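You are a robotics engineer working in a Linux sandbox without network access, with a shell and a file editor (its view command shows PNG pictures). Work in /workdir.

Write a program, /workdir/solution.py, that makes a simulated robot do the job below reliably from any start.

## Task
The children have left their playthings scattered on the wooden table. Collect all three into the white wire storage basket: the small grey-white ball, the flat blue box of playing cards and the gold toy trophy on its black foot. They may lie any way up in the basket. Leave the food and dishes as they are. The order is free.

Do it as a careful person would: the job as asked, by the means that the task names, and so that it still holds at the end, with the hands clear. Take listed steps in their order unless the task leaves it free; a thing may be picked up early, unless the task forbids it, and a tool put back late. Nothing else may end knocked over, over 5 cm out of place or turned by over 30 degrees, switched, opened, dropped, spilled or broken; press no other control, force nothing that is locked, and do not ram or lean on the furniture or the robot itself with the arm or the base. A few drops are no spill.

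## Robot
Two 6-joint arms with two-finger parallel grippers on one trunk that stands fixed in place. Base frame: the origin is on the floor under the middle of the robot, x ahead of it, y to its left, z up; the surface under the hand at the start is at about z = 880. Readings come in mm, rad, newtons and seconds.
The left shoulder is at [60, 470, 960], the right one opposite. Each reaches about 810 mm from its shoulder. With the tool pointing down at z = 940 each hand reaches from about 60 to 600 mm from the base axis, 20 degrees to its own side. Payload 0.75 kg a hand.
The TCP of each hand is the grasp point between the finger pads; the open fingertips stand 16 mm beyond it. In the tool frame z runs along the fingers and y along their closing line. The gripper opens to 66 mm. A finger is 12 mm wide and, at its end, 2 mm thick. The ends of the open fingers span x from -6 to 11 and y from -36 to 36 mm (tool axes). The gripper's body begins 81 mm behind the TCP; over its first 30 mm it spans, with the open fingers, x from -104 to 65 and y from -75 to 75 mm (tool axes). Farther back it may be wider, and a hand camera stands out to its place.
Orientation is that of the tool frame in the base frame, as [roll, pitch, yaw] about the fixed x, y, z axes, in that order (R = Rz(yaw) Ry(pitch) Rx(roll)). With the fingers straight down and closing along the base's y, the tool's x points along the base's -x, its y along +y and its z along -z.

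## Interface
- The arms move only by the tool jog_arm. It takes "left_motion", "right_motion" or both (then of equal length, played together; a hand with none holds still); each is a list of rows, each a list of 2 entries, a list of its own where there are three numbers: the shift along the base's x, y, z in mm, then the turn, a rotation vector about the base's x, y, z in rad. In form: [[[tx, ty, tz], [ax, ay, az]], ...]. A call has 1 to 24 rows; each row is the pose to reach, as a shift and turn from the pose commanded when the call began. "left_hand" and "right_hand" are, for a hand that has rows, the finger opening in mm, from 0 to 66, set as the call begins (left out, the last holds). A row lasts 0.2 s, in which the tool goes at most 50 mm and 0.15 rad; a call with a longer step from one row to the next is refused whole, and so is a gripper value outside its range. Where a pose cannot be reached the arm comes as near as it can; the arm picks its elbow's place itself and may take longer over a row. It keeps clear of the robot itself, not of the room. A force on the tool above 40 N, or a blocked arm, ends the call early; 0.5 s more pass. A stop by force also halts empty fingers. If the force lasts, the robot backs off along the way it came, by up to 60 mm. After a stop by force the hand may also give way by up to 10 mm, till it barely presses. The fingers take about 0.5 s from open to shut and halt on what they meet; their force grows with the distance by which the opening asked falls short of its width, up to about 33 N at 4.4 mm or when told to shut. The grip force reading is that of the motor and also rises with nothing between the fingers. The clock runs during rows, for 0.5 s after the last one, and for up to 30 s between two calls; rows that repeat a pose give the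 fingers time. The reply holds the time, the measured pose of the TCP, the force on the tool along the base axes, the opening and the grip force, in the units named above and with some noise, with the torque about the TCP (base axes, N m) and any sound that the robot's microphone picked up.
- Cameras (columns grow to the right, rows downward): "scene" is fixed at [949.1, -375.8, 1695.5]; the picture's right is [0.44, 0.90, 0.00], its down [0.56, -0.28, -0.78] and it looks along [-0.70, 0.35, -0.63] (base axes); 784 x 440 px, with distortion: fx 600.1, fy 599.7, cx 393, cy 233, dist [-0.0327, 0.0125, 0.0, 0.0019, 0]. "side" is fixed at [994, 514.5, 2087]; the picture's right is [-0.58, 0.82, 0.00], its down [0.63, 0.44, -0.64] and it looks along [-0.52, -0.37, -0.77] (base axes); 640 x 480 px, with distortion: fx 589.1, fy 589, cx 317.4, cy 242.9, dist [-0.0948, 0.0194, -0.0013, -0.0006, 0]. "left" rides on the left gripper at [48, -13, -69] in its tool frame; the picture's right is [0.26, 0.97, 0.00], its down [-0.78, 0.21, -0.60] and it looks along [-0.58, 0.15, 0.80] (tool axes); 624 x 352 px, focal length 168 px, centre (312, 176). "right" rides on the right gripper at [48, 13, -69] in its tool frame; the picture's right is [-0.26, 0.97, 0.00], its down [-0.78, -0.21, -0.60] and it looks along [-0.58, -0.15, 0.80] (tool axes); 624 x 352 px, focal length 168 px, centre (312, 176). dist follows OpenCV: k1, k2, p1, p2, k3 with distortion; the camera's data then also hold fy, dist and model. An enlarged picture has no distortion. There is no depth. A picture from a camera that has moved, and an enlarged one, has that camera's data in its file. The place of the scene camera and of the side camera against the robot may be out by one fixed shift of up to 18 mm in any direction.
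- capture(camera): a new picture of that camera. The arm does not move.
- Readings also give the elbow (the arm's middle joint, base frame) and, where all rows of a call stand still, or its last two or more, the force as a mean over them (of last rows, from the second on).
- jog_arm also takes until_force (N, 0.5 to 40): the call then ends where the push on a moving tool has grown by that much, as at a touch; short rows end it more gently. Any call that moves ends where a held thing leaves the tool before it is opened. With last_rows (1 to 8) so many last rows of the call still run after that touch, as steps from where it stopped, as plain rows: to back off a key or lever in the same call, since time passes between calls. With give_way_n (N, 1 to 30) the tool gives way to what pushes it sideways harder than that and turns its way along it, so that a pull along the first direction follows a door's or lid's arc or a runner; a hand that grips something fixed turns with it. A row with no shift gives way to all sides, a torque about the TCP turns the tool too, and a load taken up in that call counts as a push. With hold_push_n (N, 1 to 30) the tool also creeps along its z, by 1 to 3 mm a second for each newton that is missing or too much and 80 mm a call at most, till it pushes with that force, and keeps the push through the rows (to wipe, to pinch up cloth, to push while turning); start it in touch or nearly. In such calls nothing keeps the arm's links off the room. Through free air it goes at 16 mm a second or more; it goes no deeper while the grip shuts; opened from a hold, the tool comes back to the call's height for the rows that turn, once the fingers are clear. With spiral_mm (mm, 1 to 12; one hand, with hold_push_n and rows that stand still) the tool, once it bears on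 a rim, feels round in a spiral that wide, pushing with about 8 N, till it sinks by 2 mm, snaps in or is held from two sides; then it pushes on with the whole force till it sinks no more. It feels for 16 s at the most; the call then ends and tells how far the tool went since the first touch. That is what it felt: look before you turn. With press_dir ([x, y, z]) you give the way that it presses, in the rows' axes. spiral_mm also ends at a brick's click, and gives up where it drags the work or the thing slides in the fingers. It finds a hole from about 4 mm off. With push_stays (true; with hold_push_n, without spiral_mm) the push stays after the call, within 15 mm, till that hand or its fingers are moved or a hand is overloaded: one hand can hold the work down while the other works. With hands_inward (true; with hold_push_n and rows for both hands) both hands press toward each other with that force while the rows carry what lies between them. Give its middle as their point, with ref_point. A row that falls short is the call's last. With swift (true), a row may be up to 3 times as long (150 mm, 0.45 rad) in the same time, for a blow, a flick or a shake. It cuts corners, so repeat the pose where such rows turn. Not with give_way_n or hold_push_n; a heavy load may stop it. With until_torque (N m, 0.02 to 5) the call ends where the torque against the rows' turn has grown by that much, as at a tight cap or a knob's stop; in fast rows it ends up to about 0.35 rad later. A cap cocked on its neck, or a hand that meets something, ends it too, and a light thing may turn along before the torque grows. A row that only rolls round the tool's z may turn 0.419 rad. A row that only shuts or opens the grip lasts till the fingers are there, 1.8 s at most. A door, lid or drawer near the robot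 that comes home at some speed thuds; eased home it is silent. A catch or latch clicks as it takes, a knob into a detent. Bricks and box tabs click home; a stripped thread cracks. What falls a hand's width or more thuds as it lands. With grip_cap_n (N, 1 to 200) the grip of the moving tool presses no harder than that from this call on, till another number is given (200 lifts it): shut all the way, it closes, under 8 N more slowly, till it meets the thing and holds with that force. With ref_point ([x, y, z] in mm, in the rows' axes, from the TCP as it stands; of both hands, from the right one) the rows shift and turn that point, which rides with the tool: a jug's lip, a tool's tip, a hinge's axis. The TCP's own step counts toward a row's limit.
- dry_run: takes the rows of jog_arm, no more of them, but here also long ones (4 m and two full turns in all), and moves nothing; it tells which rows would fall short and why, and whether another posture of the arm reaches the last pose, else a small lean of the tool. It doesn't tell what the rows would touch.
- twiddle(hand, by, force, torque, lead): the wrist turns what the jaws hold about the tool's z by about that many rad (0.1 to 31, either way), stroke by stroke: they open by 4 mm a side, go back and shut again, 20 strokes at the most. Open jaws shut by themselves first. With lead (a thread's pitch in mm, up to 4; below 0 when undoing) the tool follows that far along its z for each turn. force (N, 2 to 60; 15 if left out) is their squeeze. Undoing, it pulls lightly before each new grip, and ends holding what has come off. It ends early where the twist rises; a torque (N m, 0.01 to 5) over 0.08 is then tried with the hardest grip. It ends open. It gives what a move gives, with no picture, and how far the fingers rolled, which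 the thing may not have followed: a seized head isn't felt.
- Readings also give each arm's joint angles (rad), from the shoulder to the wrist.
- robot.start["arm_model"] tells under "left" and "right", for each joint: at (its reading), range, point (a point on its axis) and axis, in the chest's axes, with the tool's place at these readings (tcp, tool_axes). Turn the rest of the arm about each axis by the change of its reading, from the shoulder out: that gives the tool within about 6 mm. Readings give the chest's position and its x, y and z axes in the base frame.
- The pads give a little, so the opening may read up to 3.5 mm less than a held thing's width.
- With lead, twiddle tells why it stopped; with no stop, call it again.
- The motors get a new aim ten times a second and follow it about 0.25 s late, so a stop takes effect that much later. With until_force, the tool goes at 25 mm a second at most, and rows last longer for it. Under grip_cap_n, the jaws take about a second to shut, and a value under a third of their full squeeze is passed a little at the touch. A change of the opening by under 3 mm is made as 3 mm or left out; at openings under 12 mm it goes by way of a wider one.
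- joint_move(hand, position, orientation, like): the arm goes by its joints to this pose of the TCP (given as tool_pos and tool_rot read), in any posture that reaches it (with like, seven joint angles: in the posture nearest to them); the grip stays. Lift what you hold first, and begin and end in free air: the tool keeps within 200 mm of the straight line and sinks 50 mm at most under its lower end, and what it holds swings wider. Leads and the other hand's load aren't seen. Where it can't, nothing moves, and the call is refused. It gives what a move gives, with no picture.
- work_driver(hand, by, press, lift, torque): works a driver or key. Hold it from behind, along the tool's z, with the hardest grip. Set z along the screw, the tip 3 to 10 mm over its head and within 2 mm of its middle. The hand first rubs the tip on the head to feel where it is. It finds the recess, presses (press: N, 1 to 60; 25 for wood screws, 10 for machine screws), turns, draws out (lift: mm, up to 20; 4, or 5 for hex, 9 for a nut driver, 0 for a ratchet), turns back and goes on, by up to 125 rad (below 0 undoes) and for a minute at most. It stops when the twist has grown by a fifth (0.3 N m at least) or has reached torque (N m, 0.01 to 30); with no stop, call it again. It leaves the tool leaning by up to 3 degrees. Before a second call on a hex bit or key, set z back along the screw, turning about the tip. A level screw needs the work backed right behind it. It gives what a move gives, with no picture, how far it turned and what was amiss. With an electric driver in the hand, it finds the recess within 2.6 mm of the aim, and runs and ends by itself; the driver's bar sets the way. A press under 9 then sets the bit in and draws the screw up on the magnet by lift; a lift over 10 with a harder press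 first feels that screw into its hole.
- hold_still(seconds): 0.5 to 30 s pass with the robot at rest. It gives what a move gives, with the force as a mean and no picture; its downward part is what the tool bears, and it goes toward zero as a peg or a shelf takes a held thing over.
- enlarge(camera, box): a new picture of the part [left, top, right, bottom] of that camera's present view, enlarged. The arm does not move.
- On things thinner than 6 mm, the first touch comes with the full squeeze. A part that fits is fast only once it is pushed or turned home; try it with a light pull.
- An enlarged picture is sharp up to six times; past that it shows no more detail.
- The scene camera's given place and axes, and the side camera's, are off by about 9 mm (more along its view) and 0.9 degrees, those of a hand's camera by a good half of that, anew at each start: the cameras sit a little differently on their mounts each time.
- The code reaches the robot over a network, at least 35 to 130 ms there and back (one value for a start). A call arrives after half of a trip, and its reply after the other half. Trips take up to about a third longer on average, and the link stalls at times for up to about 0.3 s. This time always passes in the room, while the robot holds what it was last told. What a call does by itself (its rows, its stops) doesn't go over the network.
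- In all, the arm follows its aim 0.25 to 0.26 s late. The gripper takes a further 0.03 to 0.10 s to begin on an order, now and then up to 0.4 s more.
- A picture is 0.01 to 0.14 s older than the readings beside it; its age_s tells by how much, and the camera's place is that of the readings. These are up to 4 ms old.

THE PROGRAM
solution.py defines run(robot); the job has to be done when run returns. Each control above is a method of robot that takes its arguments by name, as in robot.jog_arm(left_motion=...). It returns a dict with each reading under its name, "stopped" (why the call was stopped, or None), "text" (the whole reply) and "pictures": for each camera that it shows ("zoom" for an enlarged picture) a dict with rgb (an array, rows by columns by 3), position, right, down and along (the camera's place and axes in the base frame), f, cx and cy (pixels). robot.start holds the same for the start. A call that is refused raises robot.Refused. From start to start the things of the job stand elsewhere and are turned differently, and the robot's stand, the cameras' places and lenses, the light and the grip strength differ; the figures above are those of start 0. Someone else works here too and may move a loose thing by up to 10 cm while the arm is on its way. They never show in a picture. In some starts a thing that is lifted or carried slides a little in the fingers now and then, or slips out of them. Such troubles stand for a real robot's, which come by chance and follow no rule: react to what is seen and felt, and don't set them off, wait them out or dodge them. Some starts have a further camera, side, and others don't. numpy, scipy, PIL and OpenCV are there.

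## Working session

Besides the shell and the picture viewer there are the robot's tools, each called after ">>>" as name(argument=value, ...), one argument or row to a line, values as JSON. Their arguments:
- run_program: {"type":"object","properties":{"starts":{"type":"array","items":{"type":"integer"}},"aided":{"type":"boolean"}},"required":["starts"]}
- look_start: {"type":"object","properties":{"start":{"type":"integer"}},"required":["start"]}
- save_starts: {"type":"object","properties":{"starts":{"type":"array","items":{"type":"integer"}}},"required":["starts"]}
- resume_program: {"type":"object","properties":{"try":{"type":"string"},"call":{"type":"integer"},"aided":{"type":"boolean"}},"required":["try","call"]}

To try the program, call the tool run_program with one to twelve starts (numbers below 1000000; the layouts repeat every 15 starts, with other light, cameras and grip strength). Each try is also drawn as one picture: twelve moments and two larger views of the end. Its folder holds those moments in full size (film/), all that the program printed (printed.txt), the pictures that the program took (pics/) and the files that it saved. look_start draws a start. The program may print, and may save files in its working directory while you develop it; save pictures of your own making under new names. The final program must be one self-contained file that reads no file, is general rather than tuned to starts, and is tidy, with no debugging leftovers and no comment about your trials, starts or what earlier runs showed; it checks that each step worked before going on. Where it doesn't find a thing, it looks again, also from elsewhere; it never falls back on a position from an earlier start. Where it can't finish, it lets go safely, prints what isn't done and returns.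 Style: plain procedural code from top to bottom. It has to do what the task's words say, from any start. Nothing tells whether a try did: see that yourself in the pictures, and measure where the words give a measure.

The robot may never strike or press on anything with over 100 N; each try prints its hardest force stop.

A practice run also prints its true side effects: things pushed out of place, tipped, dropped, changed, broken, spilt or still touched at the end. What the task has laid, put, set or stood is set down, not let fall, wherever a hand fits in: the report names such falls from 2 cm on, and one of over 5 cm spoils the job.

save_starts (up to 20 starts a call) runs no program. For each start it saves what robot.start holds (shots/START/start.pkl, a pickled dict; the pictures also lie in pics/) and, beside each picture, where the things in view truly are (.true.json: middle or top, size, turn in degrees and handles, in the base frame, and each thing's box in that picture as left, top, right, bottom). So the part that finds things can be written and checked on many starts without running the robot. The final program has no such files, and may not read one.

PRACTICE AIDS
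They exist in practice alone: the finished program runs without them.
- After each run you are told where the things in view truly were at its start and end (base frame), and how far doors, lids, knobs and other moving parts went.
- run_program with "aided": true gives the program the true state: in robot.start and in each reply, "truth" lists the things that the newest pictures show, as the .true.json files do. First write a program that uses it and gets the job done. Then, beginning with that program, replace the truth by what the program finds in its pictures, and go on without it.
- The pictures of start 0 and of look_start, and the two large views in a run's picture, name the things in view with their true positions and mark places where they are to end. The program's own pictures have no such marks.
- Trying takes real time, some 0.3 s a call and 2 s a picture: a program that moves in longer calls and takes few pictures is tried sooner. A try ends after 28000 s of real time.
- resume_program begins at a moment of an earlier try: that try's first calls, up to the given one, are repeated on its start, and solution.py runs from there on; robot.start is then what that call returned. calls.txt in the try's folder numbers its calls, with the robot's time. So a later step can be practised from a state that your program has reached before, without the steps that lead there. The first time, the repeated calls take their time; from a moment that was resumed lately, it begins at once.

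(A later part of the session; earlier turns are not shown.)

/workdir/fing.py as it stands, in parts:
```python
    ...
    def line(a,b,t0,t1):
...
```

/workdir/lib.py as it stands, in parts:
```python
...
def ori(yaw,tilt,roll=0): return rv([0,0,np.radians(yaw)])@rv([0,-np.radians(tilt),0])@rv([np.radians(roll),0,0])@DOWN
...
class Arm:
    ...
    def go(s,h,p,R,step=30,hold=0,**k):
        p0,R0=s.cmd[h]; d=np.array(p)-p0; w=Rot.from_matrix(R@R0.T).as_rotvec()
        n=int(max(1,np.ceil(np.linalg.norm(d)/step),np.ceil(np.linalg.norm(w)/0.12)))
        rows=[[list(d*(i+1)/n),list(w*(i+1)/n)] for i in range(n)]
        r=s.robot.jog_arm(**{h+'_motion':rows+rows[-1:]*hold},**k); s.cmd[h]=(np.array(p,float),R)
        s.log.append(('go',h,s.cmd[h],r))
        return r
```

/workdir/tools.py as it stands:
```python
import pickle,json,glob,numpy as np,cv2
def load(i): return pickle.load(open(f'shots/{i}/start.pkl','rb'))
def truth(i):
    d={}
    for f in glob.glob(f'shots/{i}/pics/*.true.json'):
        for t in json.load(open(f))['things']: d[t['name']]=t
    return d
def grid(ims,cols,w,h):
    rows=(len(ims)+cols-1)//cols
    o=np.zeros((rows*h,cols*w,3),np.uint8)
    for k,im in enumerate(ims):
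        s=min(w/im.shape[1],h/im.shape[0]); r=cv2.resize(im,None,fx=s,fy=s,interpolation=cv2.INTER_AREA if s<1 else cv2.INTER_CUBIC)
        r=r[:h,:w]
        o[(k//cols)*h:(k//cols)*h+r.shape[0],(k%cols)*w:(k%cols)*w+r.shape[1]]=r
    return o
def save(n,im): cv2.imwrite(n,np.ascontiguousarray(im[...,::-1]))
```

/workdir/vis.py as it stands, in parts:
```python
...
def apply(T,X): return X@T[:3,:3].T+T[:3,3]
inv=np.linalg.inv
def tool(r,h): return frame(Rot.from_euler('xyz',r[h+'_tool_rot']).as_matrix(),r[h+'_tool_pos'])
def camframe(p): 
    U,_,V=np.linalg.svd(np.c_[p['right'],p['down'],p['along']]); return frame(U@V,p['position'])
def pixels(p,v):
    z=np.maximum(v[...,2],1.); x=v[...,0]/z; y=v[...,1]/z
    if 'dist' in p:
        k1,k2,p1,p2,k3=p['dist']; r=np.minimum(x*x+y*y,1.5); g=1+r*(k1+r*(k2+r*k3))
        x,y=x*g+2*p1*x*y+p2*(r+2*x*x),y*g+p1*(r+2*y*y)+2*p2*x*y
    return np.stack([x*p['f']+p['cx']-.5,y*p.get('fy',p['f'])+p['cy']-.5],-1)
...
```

View /workdir/tmp/a.png

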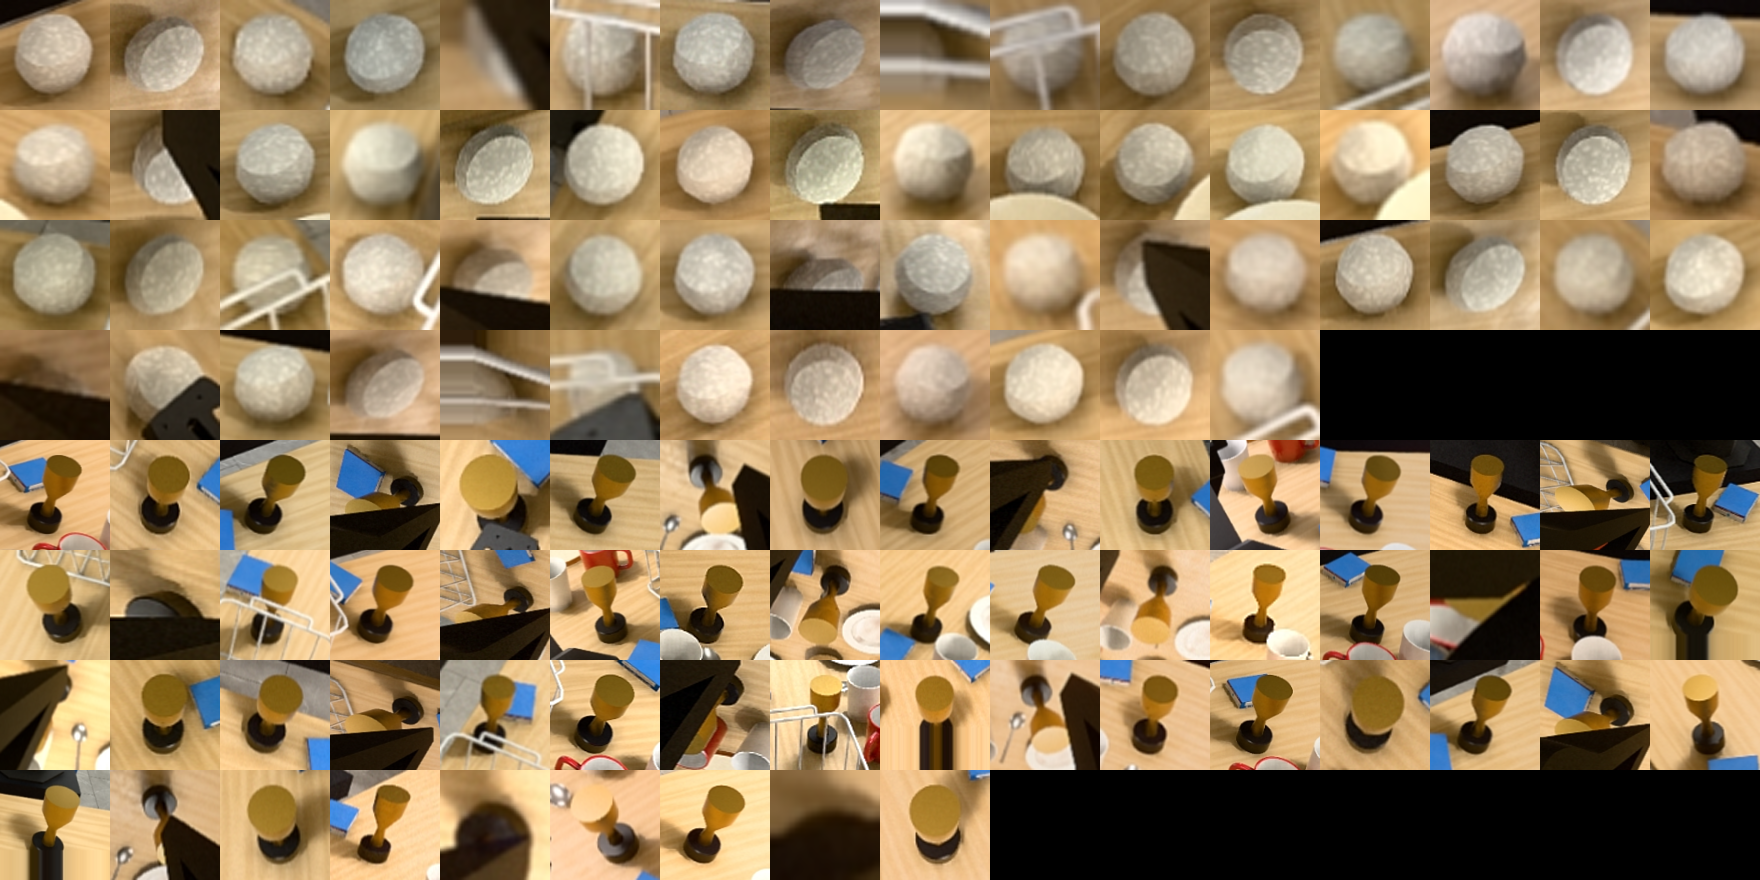

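```bash
cd /workdir && cat > solution.py <<'E'
import sys; sys.path.insert(0,'/workdir')
from lib import *
import vis
def run(robot):
    A=Arm(robot); out=[]
    c=robot.start['pictures']['scene']; d=np.array([330,250,1250.])-c['position']
    az=np.degrees(np.arctan2(d[1],d[0])); el=np.degrees(np.arctan2(-d[2],np.hypot(d[0],d[1])))
    for R in (ori(-10,0),ori(-100,0),ori(80,0),ori(-10,60)):
        r=A.go('left',[350,250,1130],R); r=A.go('left',[350,250,1130],R)
        u=vis.pixels(c,vis.apply(vis.inv(vis.camframe(c)),vis.apply(vis.tool(r,'left'),np.array([0,0,-90.]))))
        out.append((r,robot.enlarge(camera='scene',box=[u[0]-170,u[1]-96,u[0]+170,u[1]+96])['pictures']['zoom']))
    pickle.dump(out,open('log.pkl','wb'))
E
```

```text
(no output)
```

>>> run_program(
  starts=[5],
  aided=true,
)

```text
start 5: the program crashed; ended at 7 s after 7 calls; force stops 0; side effects: none; picture: runs/006_start5/film.png
truly, at the start (base frame, mm): dryer ball middle [451.0, -387.0, 911.0], turned 73.0 degrees; freezer basket middle [405.0, -50.0, 965.0], turned -180.0 degrees; playing card box middle [336.0, 374.0, 890.0], turned -141.0 degrees; trophy middle [366.0, 266.0, 955.0], turned 175.0 degrees; coffee cup middle [600.0, 290.0, 928.0], turned 90.0 degrees; kitchen scale tare button middle [604.0, -625.0, 899.0], slid to -0.0 (shut 0.0, open 2.0); mixing bowl middle [630.0, -350.0, 918.0], turned 90.0 degrees; table spoon middle [640.0, 380.0, 882.0], turned 95.0 degrees; used plate middle [640.0, 510.0, 891.0], turned 90.0 degrees
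truly, at the end (base frame, mm): dryer ball middle [451.0, -387.0, 911.0], turned 73.0 degrees; freezer basket middle [405.0, -50.0, 965.0], turned -180.0 degrees; playing card box middle [336.0, 374.0, 890.0], turned -141.0 degrees; trophy middle [366.0, 266.0, 955.0], turned 175.0 degrees; coffee cup middle [600.0, 290.0, 928.0], turned 90.0 degrees; red mug middle [598.0, 163.0, 926.0], turned -90.0 degrees; table spoon middle [640.0, 380.0, 882.0], turned 95.0 degrees; water pitcher middle [602.0, 9.0, 945.0], turned -90.0 degrees; kitchen scale tare button middle [604.0, -625.0, 899.0], slid to -0.0 (shut 0.0, open 2.0); mixing bowl middle [630.0, -350.0, 918.0], turned 90.0 degrees
truly, parts that move: kitchen scale tare button slides from 0 (shut) to 2 (open) mm: -0 at the start, -0 to -0 on the way, -0 at the end
Traceback (most recent call last):
  File "solution.py", line 9, in run
    r=A.go('left',[350,250,1130],R); r=A.go('left',[350,250,1130],R)
  File "/workdir/lib.py", line 31, in go
    r=s.robot.jog_arm(**{h+'_motion':rows+rows[-1:]*hold},**k); s.cmd[h]=(np.array(p,float),R)
Refused: the rows must be a list of 1 to 24 entries
```

```bash
cd /workdir && cat > hb.py <<'E'
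from tools import *
from vis import *
import itertools
B=[([-35,-75,-111],[35,75,-81]),([-104,-25,-135],[-35,25,-81]),([30,-30,-111],[65,30,-55]),([-40,-40,-230],[40,40,-111]),([-33,33,-81],[26,62,-25]),([-33,-62,-81],[26,-33,-25]),([-5,-33,16],[5,33,16])]
ims=[]
for r,p in pickle.load(open('runs/006_start5/log.pkl','rb')):
    im=cv2.resize((255*(p['rgb']/255.)**0.55).astype(np.uint8),None,fx=1.2,fy=1.2); T=inv(camframe(p))@tool(r,'left')
    for k,(lo,hi) in enumerate(B):
        V=np.array(list(itertools.product(*zip(lo,hi))),float); u=(pixels(p,apply(T,V))*1.2).astype(int)
        for i in range(8):
            for j in(1,2,4):
                if not i&j: cv2.line(im,tuple(u[i]),tuple(u[i|j]),[(255,0,0),(0,255,0),(0,255,255),(255,255,0),(255,0,255),(255,0,255),(0,0,255)][k],1)
    ims.append(im[:,120:-120])
save('tmp/a.png',grid(ims,2,700,532))
E
python3 hb.py
```

```text
Traceback (most recent call last):
  File "/workdir/hb.py", line 6, in <module>
    for r,p in pickle.load(open('runs/006_start5/log.pkl','rb')):
                           ~~~~^^^^^^^^^^^^^^^^^^^^^^^^^^^^^^^^
FileNotFoundError: [Errno 2] No such file or directory: 'runs/006_start5/log.pkl'
```

View /workdir/tmp/a.png

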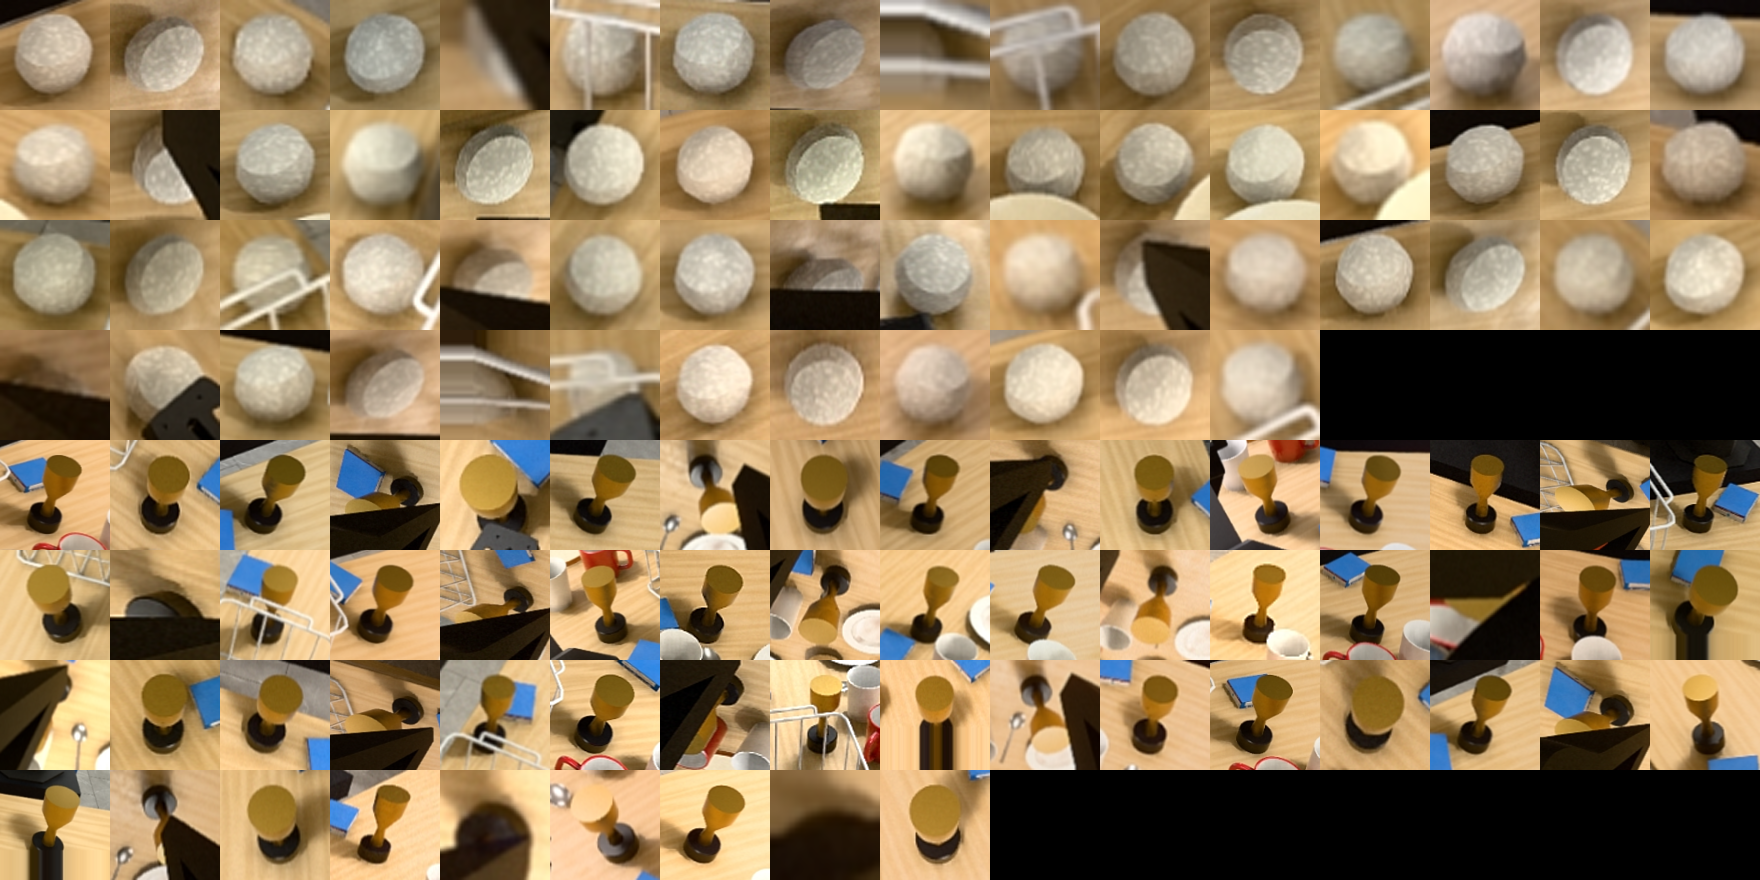

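```bash
cd /workdir && sed -i 's/(ori(-10,0),ori(-100,0),ori(80,0),ori(-10,60))/(ori(-100,0),ori(-10,0),ori(80,0),ori(-10,60))/' solution.py && sed -i 's/006_start5/007_start5/' hb.py
```

```text
(no output)
```

>>> run_program(
  starts=[5],
  aided=true,
)

```text
start 5: the program ran to its end; ended at 18 s after 12 calls; force stops 0; side effects: none; picture: runs/007_start5/film.png
truly, at the start (base frame, mm): dryer ball middle [451.0, -387.0, 911.0], turned 73.0 degrees; freezer basket middle [405.0, -50.0, 965.0], turned -180.0 degrees; playing card box middle [336.0, 374.0, 890.0], turned -141.0 degrees; trophy middle [366.0, 266.0, 955.0], turned 175.0 degrees; coffee cup middle [600.0, 290.0, 928.0], turned 90.0 degrees; kitchen scale tare button middle [604.0, -625.0, 899.0], slid to -0.0 (shut 0.0, open 2.0); mixing bowl middle [630.0, -350.0, 918.0], turned 90.0 degrees; table spoon middle [640.0, 380.0, 882.0], turned 95.0 degrees; used plate middle [640.0, 510.0, 891.0], turned 90.0 degrees
truly, at the end (base frame, mm): dryer ball middle [451.0, -387.0, 911.0], turned 73.0 degrees; freezer basket middle [405.0, -50.0, 965.0], turned -180.0 degrees; playing card box middle [336.0, 374.0, 890.0], turned -141.0 degrees; trophy middle [366.0, 266.0, 955.0], turned 175.0 degrees; coffee cup middle [600.0, 290.0, 928.0], turned 90.0 degrees; red mug middle [598.0, 163.0, 926.0], turned -90.0 degrees; table spoon middle [640.0, 380.0, 882.0], turned 95.0 degrees; water pitcher middle [602.0, 9.0, 945.0], turned -90.0 degrees; kitchen scale tare button middle [604.0, -625.0, 899.0], slid to -0.0 (shut 0.0, open 2.0); mixing bowl middle [630.0, -350.0, 918.0], turned 90.0 degrees
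truly, parts that move: kitchen scale tare button slides from 0 (shut) to 2 (open) mm: -0 at the start, -0 to -0 on the way, -0 at the end
```

```bash
cd /workdir && rm tmp/a.png; python3 hb.py
```

```text
(no output)
```

View /workdir/tmp/a.png

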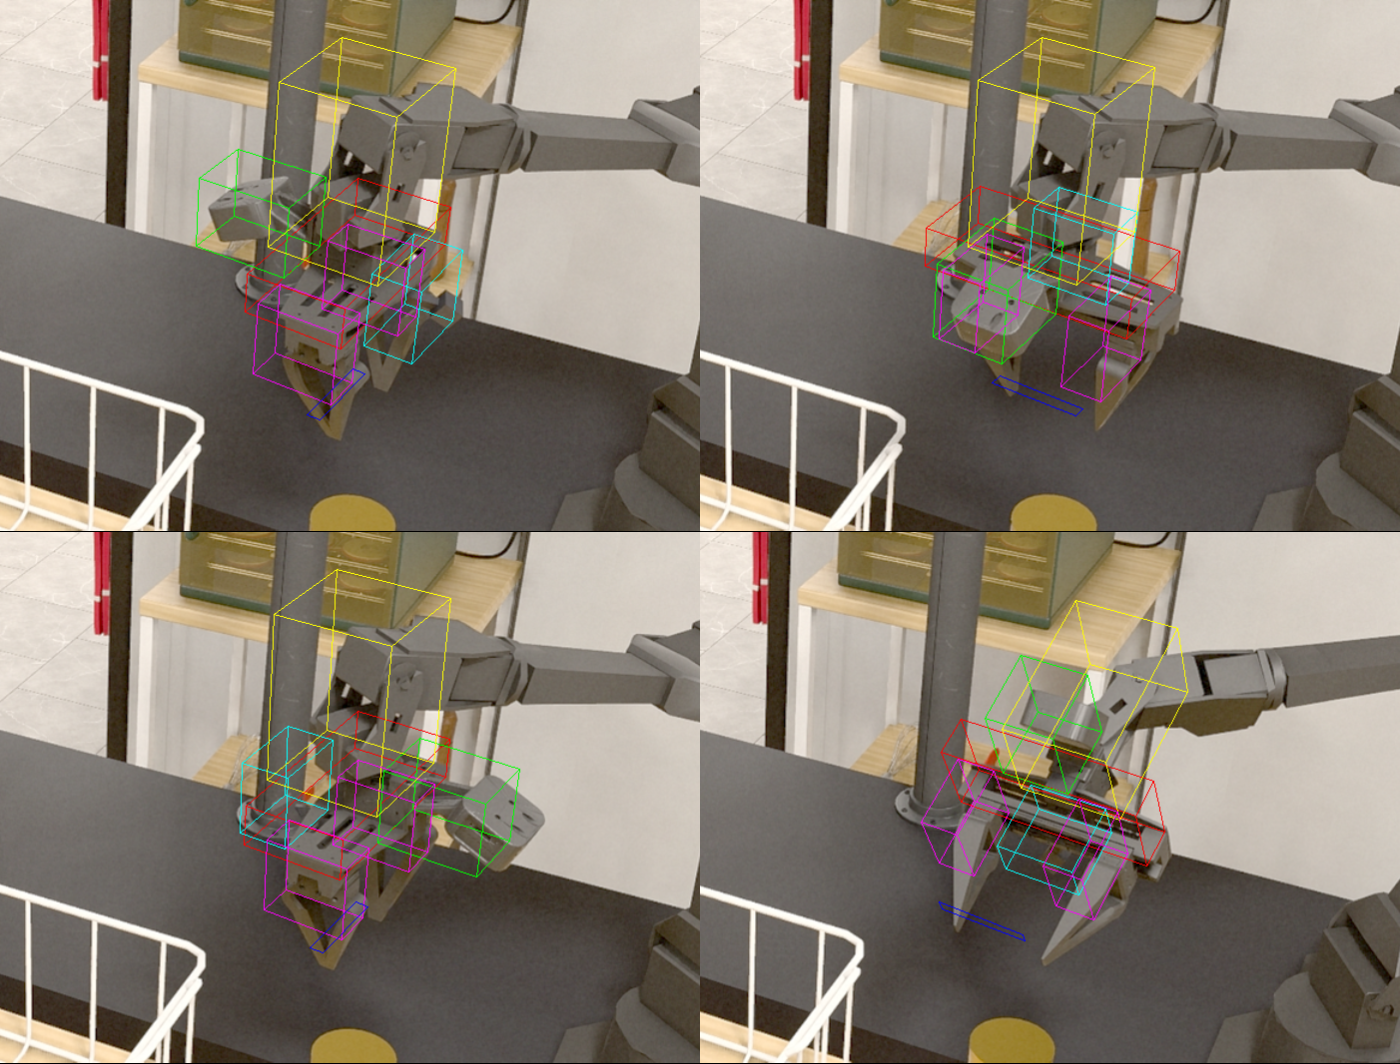

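```bash
cd /workdir && ls && cat lib.py && cat tools.py
```

```text
__pycache__
bfit.py
crops.py
err.py
fing.py
fing2.py
fm.py
hb.py
lib.py
pics
runs
shots
solution.py
start0
tmp
tools.py
tro.py
vis.py
import numpy as np, cv2, pickle
from scipy.spatial.transform import Rotation as Rot
np.set_printoptions(suppress=True,precision=2,linewidth=200)
def pose(r,h): return np.array(r[h+'_tool_pos'],float), Rot.from_euler('xyz',r[h+'_tool_rot']).as_matrix()
DOWN=np.diag([-1.,1,-1])
def rv(v): return Rot.from_rotvec(v).as_matrix()
def ori(yaw,tilt,roll=0): return rv([0,0,np.radians(yaw)])@rv([0,-np.radians(tilt),0])@rv([np.radians(roll),0,0])@DOWN
SH={'left':np.array([60,470,960.]),'right':np.array([60,-470,960.])}
def ik(h,p,R):
    w=p-199.8*R[:,2]-SH[h]; a=np.arctan2(w[1],w[0]); r=np.hypot(w[0],w[1]); d=np.hypot(r,w[2])
    if d>605.5: return None
    up=np.arctan2(r,w[2])-np.arccos((305.9**2+d*d-300**2)/(2*305.9*d))
    fo=np.arctan2(r,w[2])+np.arccos((300**2+d*d-305.9**2)/(2*300*d))
    F=rv([0,0,a])@rv([0,fo,0])
    q5,q6,q7=Rot.from_matrix(F.T@R).as_euler('ZYZ')
    s=-1 if h=='left' else 1
    return np.array([s*a,up-0.1974,fo-up+0.1974,s*q5,q6,s*q7])
def fk(h,q):
    s=-1 if h=='left' else 1
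    A=rv([0,0,s*q[0]]); e=SH[h]+A@rv([0,q[1]+0.1974,0])@[0,0,305.9]; F=A@rv([0,q[1]+q[2],0]); w=e+F@[0,0,300]
    R=F@Rot.from_euler('ZYZ',[s*q[3],q[4],s*q[5]]).as_matrix()
    return w+199.8*R[:,2],R
def joints(r,h): return np.delete(r[h+'_joint angles'],2)
class Arm:
    def __init__(s,robot):
        s.robot=robot; s.cmd={h:pose(robot.start,h) for h in('left','right')}; s.log=[]
    def go(s,h,p,R,step=30,hold=0,**k):
        p0,R0=s.cmd[h]; d=np.array(p)-p0; w=Rot.from_matrix(R@R0.T).as_rotvec()
        n=int(max(1,np.ceil(np.linalg.norm(d)/step),np.ceil(np.linalg.norm(w)/0.12)))
        rows=[[list(d*(i+1)/n),list(w*(i+1)/n)] for i in range(n)]
        r=s.robot.jog_arm(**{h+'_motion':rows+rows[-1:]*hold},**k); s.cmd[h]=(np.array(p,float),R)
        s.log.append(('go',h,s.cmd[h],r))
        return r
import pickle,json,glob,numpy as np,cv2
def load(i): return pickle.load(open(f'shots/{i}/start.pkl','rb'))
def truth(i):
    d={}
    for f in glob.glob(f'shots/{i}/pics/*.true.json'):
        for t in json.load(open(f))['things']: d[t['name']]=t
    return d
def grid(ims,cols,w,h):
    rows=(len(ims)+cols-1)//cols
    o=np.zeros((rows*h,cols*w,3),np.uint8)
    for k,im in enumerate(ims):
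        s=min(w/im.shape[1],h/im.shape[0]); r=cv2.resize(im,None,fx=s,fy=s,interpolation=cv2.INTER_AREA if s<1 else cv2.INTER_CUBIC)
        r=r[:h,:w]
        o[(k//cols)*h:(k//cols)*h+r.shape[0],(k%cols)*w:(k%cols)*w+r.shape[1]]=r
    return o
def save(n,im): cv2.imwrite(n,np.ascontiguousarray(im[...,::-1]))
```

```bash
cd /workdir && cat vis.py && cat bfit.py && cat solution.py && ls runs shots/0 shots/0/pics
```

```text
import numpy as np, cv2
from scipy import ndimage as ndi
from scipy.spatial.transform import Rotation as Rot
def turn(v): return Rot.from_rotvec(v).as_matrix()
def unit(v): return v/np.linalg.norm(v,axis=-1,keepdims=True)
def frame(R,p):
    T=np.eye(4); T[:3,:3]=R; T[:3,3]=p; return T
def apply(T,X): return X@T[:3,:3].T+T[:3,3]
inv=np.linalg.inv
def tool(r,h): return frame(Rot.from_euler('xyz',r[h+'_tool_rot']).as_matrix(),r[h+'_tool_pos'])
def camframe(p): 
    U,_,V=np.linalg.svd(np.c_[p['right'],p['down'],p['along']]); return frame(U@V,p['position'])
def pixels(p,v):
    z=np.maximum(v[...,2],1.); x=v[...,0]/z; y=v[...,1]/z
    if 'dist' in p:
        k1,k2,p1,p2,k3=p['dist']; r=np.minimum(x*x+y*y,1.5); g=1+r*(k1+r*(k2+r*k3))
        x,y=x*g+2*p1*x*y+p2*(r+2*x*x),y*g+p1*(r+2*y*y)+2*p2*x*y
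    return np.stack([x*p['f']+p['cx']-.5,y*p.get('fy',p['f'])+p['cy']-.5],-1)
def sample(g,q,fill=np.nan): return ndi.map_coordinates(g,[q[...,1],q[...,0]],order=1,cval=fill)
def finger_edges(w):
    X=[];D=[]
    for s in(-1,1):
        for a,b in(([-5.5,.1,15],[-10.3,1.37,1]),([4,0,16],[-4,0,16]),([7.8,7.9,1],[5.3,3.2,13])):
            a,b=[np.array([q[0],s*(w/2+q[1]),q[2]]) for q in(a,b)]
            X.append(np.linspace(a,b,12)); D.append(np.tile(unit(b-a)*s,(12,1)))
    return np.concatenate(X),np.concatenate(D)
def calibrate(p,r,h):
    C=inv(tool(r,h))@camframe(p); X,D=finger_edges(r[h+'_width'])
    g=cv2.GaussianBlur(np.sqrt(p['rgb'].max(2).astype(np.float32)),(0,0),1.)
    def px(t,X): return pixels(p,(X-C[:3,3]-t)@C[:3,:3])
    u=px(0,X); d=unit(px(0,X+D)-u); n=np.c_[-d[:,1],d[:,0]]
    a=np.arange(-16,16.1,1.); t=np.stack(np.meshgrid(a,a,a),-1).reshape(-1,1,3)
    q=px(t,X[::3]); c=sample(g,q+4*n[::3],0)-sample(g,q-4*n[::3],16); t=t[np.minimum(c,5).sum(1).argmax(),0]
    s=np.arange(-5,5.1,.25)
    for _ in range(4):
        u=px(t,X); q=u[:,None]+s[:,None]*n[:,None]; c=np.nan_to_num(sample(g*g,q+n[:,None])-sample(g*g,q-n[:,None])); e=s[c.argmax(1)]
        J=np.stack([((px(t+.01*k,X)-u)*n).sum(1)*100 for k in np.eye(3)],1); w=(c.max(1)>12)/(1+(e/(1.5 if _<2 else .6))**2)
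        t=t+np.linalg.solve(J.T@(J*w[:,None]),J.T@(w*e))
    C[:3,3]+=t
    return C,t,np.mean((np.abs(e)<1)&(c.max(1)>12))
def basket_wires():
    S=[]
    for s in(-1,1):
        for z in(6.3,155): S+=[([-160,s*100,z],[160,s*100,z],3),([s*180,-80,z],[s*180,80,z],3)]
        S+=[([s*192,-45,167],[s*192,45,167],2.7)]
        S+=[([u,s*100,20],[u,s*100,147],1.9) for u in range(-140,101,60)]
        S+=[([s*180,v,20],[s*180,v,147],1.9) for v in range(-65,71,45)]
    S+=[([u,-88,1.8],[u,88,1.8],1.9) for u in range(-140,101,60)]
    S+=[([-168,v,6.4],[168,v,6.4],1.9) for v in range(-65,71,45)]
    out=[]
    for a,b,r in S:
        d=np.subtract(b,a); n=int(np.linalg.norm(d)/12)+1
        out.append(np.c_[np.linspace(a,b,n),np.tile(unit(d),(n,1)),[r]*n])
    return np.concatenate(out)
WIRES=basket_wires()
def wire_step(p,g,T,span,pivot,prior=None):
    X=apply(T,WIRES[:,:3]); D=WIRES[:,3:6]@T[:3,:3].T; u=pixels(p,X); d=unit(pixels(p,X+D)-u+1e-9); n=np.c_[-d[:,1],d[:,0]]
    rad=(WIRES[:,6]*p['f']/np.maximum(X[:,2],20)*np.linalg.norm(X,axis=1)/np.maximum(X[:,2],20)+1.3)[:,None]; s=np.linspace(-span,span,25)
    def at(o): return sample(g,u[:,None]+o[...,None]*n[:,None])
    o=s+0*rad; c=np.nan_to_num((at(o-.3*rad)+at(o+.3*rad)+at(o))/3-np.maximum(at(o-rad),at(o+rad)),nan=-9)
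    j=(c*(1-.5*(s/span)**2)).argmax(1); e=s[j]; seen=(c[:,12]>-9)&(X[:,2]>20); ok=seen&(c[np.arange(len(j)),j]>.03)
    J=np.stack([((pixels(p,X+m)-u)*n).sum(1) for m in[np.cross(k*1e-4,X-pivot) for k in np.eye(3)]+list(np.eye(3)*1e-2)],1)/([1e-4]*3+[1e-2]*3)
    x=np.zeros(6)
    for _ in range(5):
        w=ok/(1+((e-J@x)/(span/4))**2); x=np.linalg.solve(J.T@(J*w[:,None])+np.diag([1e3]*3+[.02]*3),J.T@(w*e))
    R=turn(x[:3]); return frame(R,pivot-R@pivot+x[3:])@T,(ok&(np.abs(e)<1)).sum(),seen.sum()
def fit_wires(p,T,pivot,rng=np.random.default_rng(0)):
    b=p['rgb'][...,2].astype(np.float32); g=cv2.GaussianBlur(np.log(b+25),(0,0),.6)
    dark=cv2.erode((cv2.blur(p['rgb'].max(2),(3,3))<45).astype(np.uint8),np.ones((15,15)))
    ridge=np.clip(np.maximum(g-cv2.morphologyEx(g,cv2.MORPH_OPEN,np.ones((7,7)))-.04,0)*6,0,1)
    ridge=cv2.GaussianBlur(ridge,(0,0),2)-cv2.GaussianBlur(ridge,(0,0),8)
    X=apply(T,WIRES[::3,:3])-pivot
    x=rng.normal(size=(6000,6))*([.04]*3+[9]*3)
    for it in range(3):
        q=pixels(p,X@turn(x[:,:3]).transpose(0,2,1)+pivot+x[:,None,3:]); sc=sample(ridge,q,0).sum(1); x=x[np.argsort(-sc)[:60 if it<2 else 6]]
        if it<2: x=np.r_[x,np.repeat(x,30,0)+rng.normal(size=(1800,6))*([.012]*3+[3]*3)/(it+1)]
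    best=[]
    for y in x:
        R=turn(y[:3]); U=frame(R,pivot-R@pivot+y[3:])@T
        for span in(5,4,3,3,2,2): U,n,seen=wire_step(p,g,U,span,pivot)
        best.append((n,seen,U))
    return max(best,key=lambda b:b[0])
from tools import *
from lib import *
from scipy import ndimage as ndi
from scipy.optimize import least_squares
def proj(p,X):
    v=(X-p['position'])@np.c_[p['right'],p['down'],p['along']]; z=v[...,2]; x=v[...,0]/z; y=v[...,1]/z
    if 'dist' in p:
        k1,k2,p1,p2,k3=p['dist']; r=x*x+y*y; g=1+r*(k1+r*(k2+r*k3))
        x,y=x*g+2*p1*x*y+p2*(r+2*x*x),y*g+p1*(r+2*y*y)+2*p2*x*y
    return np.stack([x*p['f']+p['cx']-.5,y*p.get('fy',p['f'])+p['cy']-.5],-1),z
names='at bt ht ab bb hb s_t s_b t_t t_b wb_x wb_y zf zl ha hw hh ou ov'.split()
P0=np.array([180,99.5,155,180,99.5,3.5,60,60,45,45,180,99.5,0,3,193,50,167.,-20,0])
def model(P):
    at,bt,ht,ab,bb,hb,st,sb,tt,tb,wx,wy,zf,zl,ha,hw,hh,ou,ov=P; S=[]
    for s in(-1,1):
        S+=[([-at+25,s*bt,ht],[at-25,s*bt,ht],3.5,24),([s*at,-bt+25,ht],[s*at,bt-25,ht],3.5,12)]
        S+=[([-ab+25,s*bb,hb],[ab-25,s*bb,hb],3,24),([s*ab,-bb+25,hb],[s*ab,bb-25,hb],3,12)]
        S+=[([s*ha,-hw+12,hh],[s*ha,hw-12,hh],3,8)]
        for k in np.arange(5)-2.: S+=[([k*sb+ou,s*wy,25],[k*st+ou,s*bt,ht-10],2,8)]
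        for k in np.arange(4)-1.5: S+=[([s*wx,k*tb+ov,25],[s*at,k*tt+ov,ht-10],2,8)]
    for k in np.arange(5)-2.: S+=[([k*sb+ou,-70,zf],[k*sb+ou,70,zf],2,10)]
    for k in np.arange(4)-1.5: S+=[([-140,k*tb+ov,zl],[140,k*tb+ov,zl],2,20)]
    X=np.concatenate([np.linspace(a,b,n) for a,b,r,n in S]); D=np.concatenate([np.tile((np.subtract(b,a))/np.linalg.norm(np.subtract(b,a)),(n,1)) for a,b,r,n in S]); r=np.concatenate([[r]*n for a,b,r,n in S])
    return X,D,r
def place(X,T): return X@rv(T[:3]).T+T[3:]
def meas(p,g,P,T,span):
    X,D,r=model(P); u,z=proj(p,place(X,T)); t=proj(p,place(X+D,T))[0]-u; n=np.c_[-t[:,1],t[:,0]]/np.linalg.norm(t,axis=1)[:,None]
    s=np.arange(-span,span+.01,0.25); d=(r*p['f']/z+1.5)[:,None]
    def at(o): q=u[:,None]+o[...,None]*n[:,None]; return ndi.map_coordinates(g,[q[...,1],q[...,0]],order=1,cval=np.nan)
    o=s[None]+0*d; resp=np.nan_to_num(at(o)-np.maximum(at(o-d),at(o+d)))
    j=(resp*(1-0.3*(s/span)**2)).argmax(1); return u+s[j][:,None]*n,n,resp[np.arange(len(j)),j]>0.06
if __name__=='__main__':
    V=[]
    for i in range(20):
        s=load(i); t=truth(i)['freezer basket']
        for c in('scene','side'):
            p=s['pictures'][c]; g=cv2.GaussianBlur(np.log(p['rgb'][...,2].astype(np.float32)+25),(0,0),0.6)
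            T=np.r_[0,0,np.radians((t['yaw']+90)),t['centre'][:2],880.]
            u,_=proj(p,place(model(P0)[0],T)); ridge=np.clip(g-cv2.medianBlur(g,5),0,0.2); ridge=cv2.GaussianBlur(ridge,(0,0),1.5)
            sh=np.stack(np.meshgrid(np.arange(-25,26),np.arange(-25,26)),-1).reshape(-1,1,2); q=u+sh
            b=sh[ndi.map_coordinates(ridge,[q[...,1],q[...,0]],order=0).sum(1).argmax(),0]
            T[3:]+=(b[0]*p['right']+b[1]*p['down'])*_.mean()/p['f']; V.append([p,g,T,i,c])
    P=P0.copy()
    for it,span in enumerate((6,6,5,5,4,3,3,2,2)):
        M=[]
        for v in V:
            p,g,T=v[:3]; q,n,ok=meas(p,g,P,T,span); X=model(P)[0]
            v[2]=least_squares(lambda T:((proj(p,place(X,T))[0]-q)*n).sum(1)[ok],T,loss='cauchy',f_scale=0.7,x_scale=[.01]*3+[1]*3).x
            M.append(meas(p,g,P,v[2],span))
        def f(x):
            X=model(x[:len(P)])[0]
            return np.concatenate([((proj(v[0],place(X,v[2]+x[len(P)+6*k:len(P)+6*k+6]))[0]-q)*n).sum(1)[ok] for k,(v,(q,n,ok)) in enumerate(zip(V,M))]+[[100*(x[1]-99.5),100*(x[5]-3.5),100*(x[15]-50)]])
        x=np.r_[P,np.zeros(6*len(V))]; e=f(x); eps=np.r_[[.01]*len(P),([1e-5]*3+[.01]*3)*len(V)]
        J=np.stack([(f(x+np.eye(len(x))[k]*eps[k])-e)/eps[k] for k in range(len(x))],1); dx=0*x
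        for _ in range(8):
            w=1/(1+((e+J@dx)/0.7)**2); w[-3:]=1; dx=-np.linalg.solve(J.T@(J*w[:,None])+1e-6*np.eye(len(x)),J.T@(w*e))
        class s: pass
        s.x=x+dx; s.fun=e+J@dx; P=s.x[:len(P)]
        for k,v in enumerate(V): v[2]=v[2]+s.x[len(P)+6*k:len(P)+6*k+6]
        print(dict(zip(names,P.round(1).tolist())),np.median(np.abs(s.fun)).round(2))
    ims=[]
    for v in V[:4]:
        u=proj(v[0],place(model(P)[0],v[2]))[0]; lo=np.maximum(u.min(0)-20,0).astype(int); hi=(u.max(0)+20).astype(int)
        im=cv2.resize(v[0]['rgb'][lo[1]:hi[1],lo[0]:hi[0]],None,fx=3,fy=3,interpolation=cv2.INTER_CUBIC)
        for q in u: cv2.circle(im,tuple(((q-lo+.5)*3).astype(int)),2,(255,0,0),-1)
        ims.append(im)
    save('tmp/a.png',grid(ims,2,700,600))
import sys; sys.path.insert(0,'/workdir')
from lib import *
import vis
def run(robot):
    A=Arm(robot); out=[]
    c=robot.start['pictures']['scene']; d=np.array([330,250,1250.])-c['position']
    az=np.degrees(np.arctan2(d[1],d[0])); el=np.degrees(np.arctan2(-d[2],np.hypot(d[0],d[1])))
    for R in (ori(-100,0),ori(-10,0),ori(80,0),ori(-10,60)):
        r=A.go('left',[350,250,1130],R); r=A.go('left',[350,250,1130],R)
        u=vis.pixels(c,vis.apply(vis.inv(vis.camframe(c)),vis.apply(vis.tool(r,'left'),np.array([0,0,-90.]))))
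        out.append((r,robot.enlarge(camera='scene',box=[u[0]-170,u[1]-96,u[0]+170,u[1]+96])['pictures']['zoom']))
    pickle.dump(out,open('log.pkl','wb'))
runs:
002_start0
003_start1
003_start10
003_start3
004_start2
004_start4
005_start2
006_start5
007_start5

shots/0:
pics
start.pkl

shots/0/pics:
000_left.json
000_left.png
000_left.true.json
000_right.json
000_right.png
000_right.true.json
000_scene.json
000_scene.png
000_scene.true.json
000_side.json
000_side.png
000_side.true.json
```

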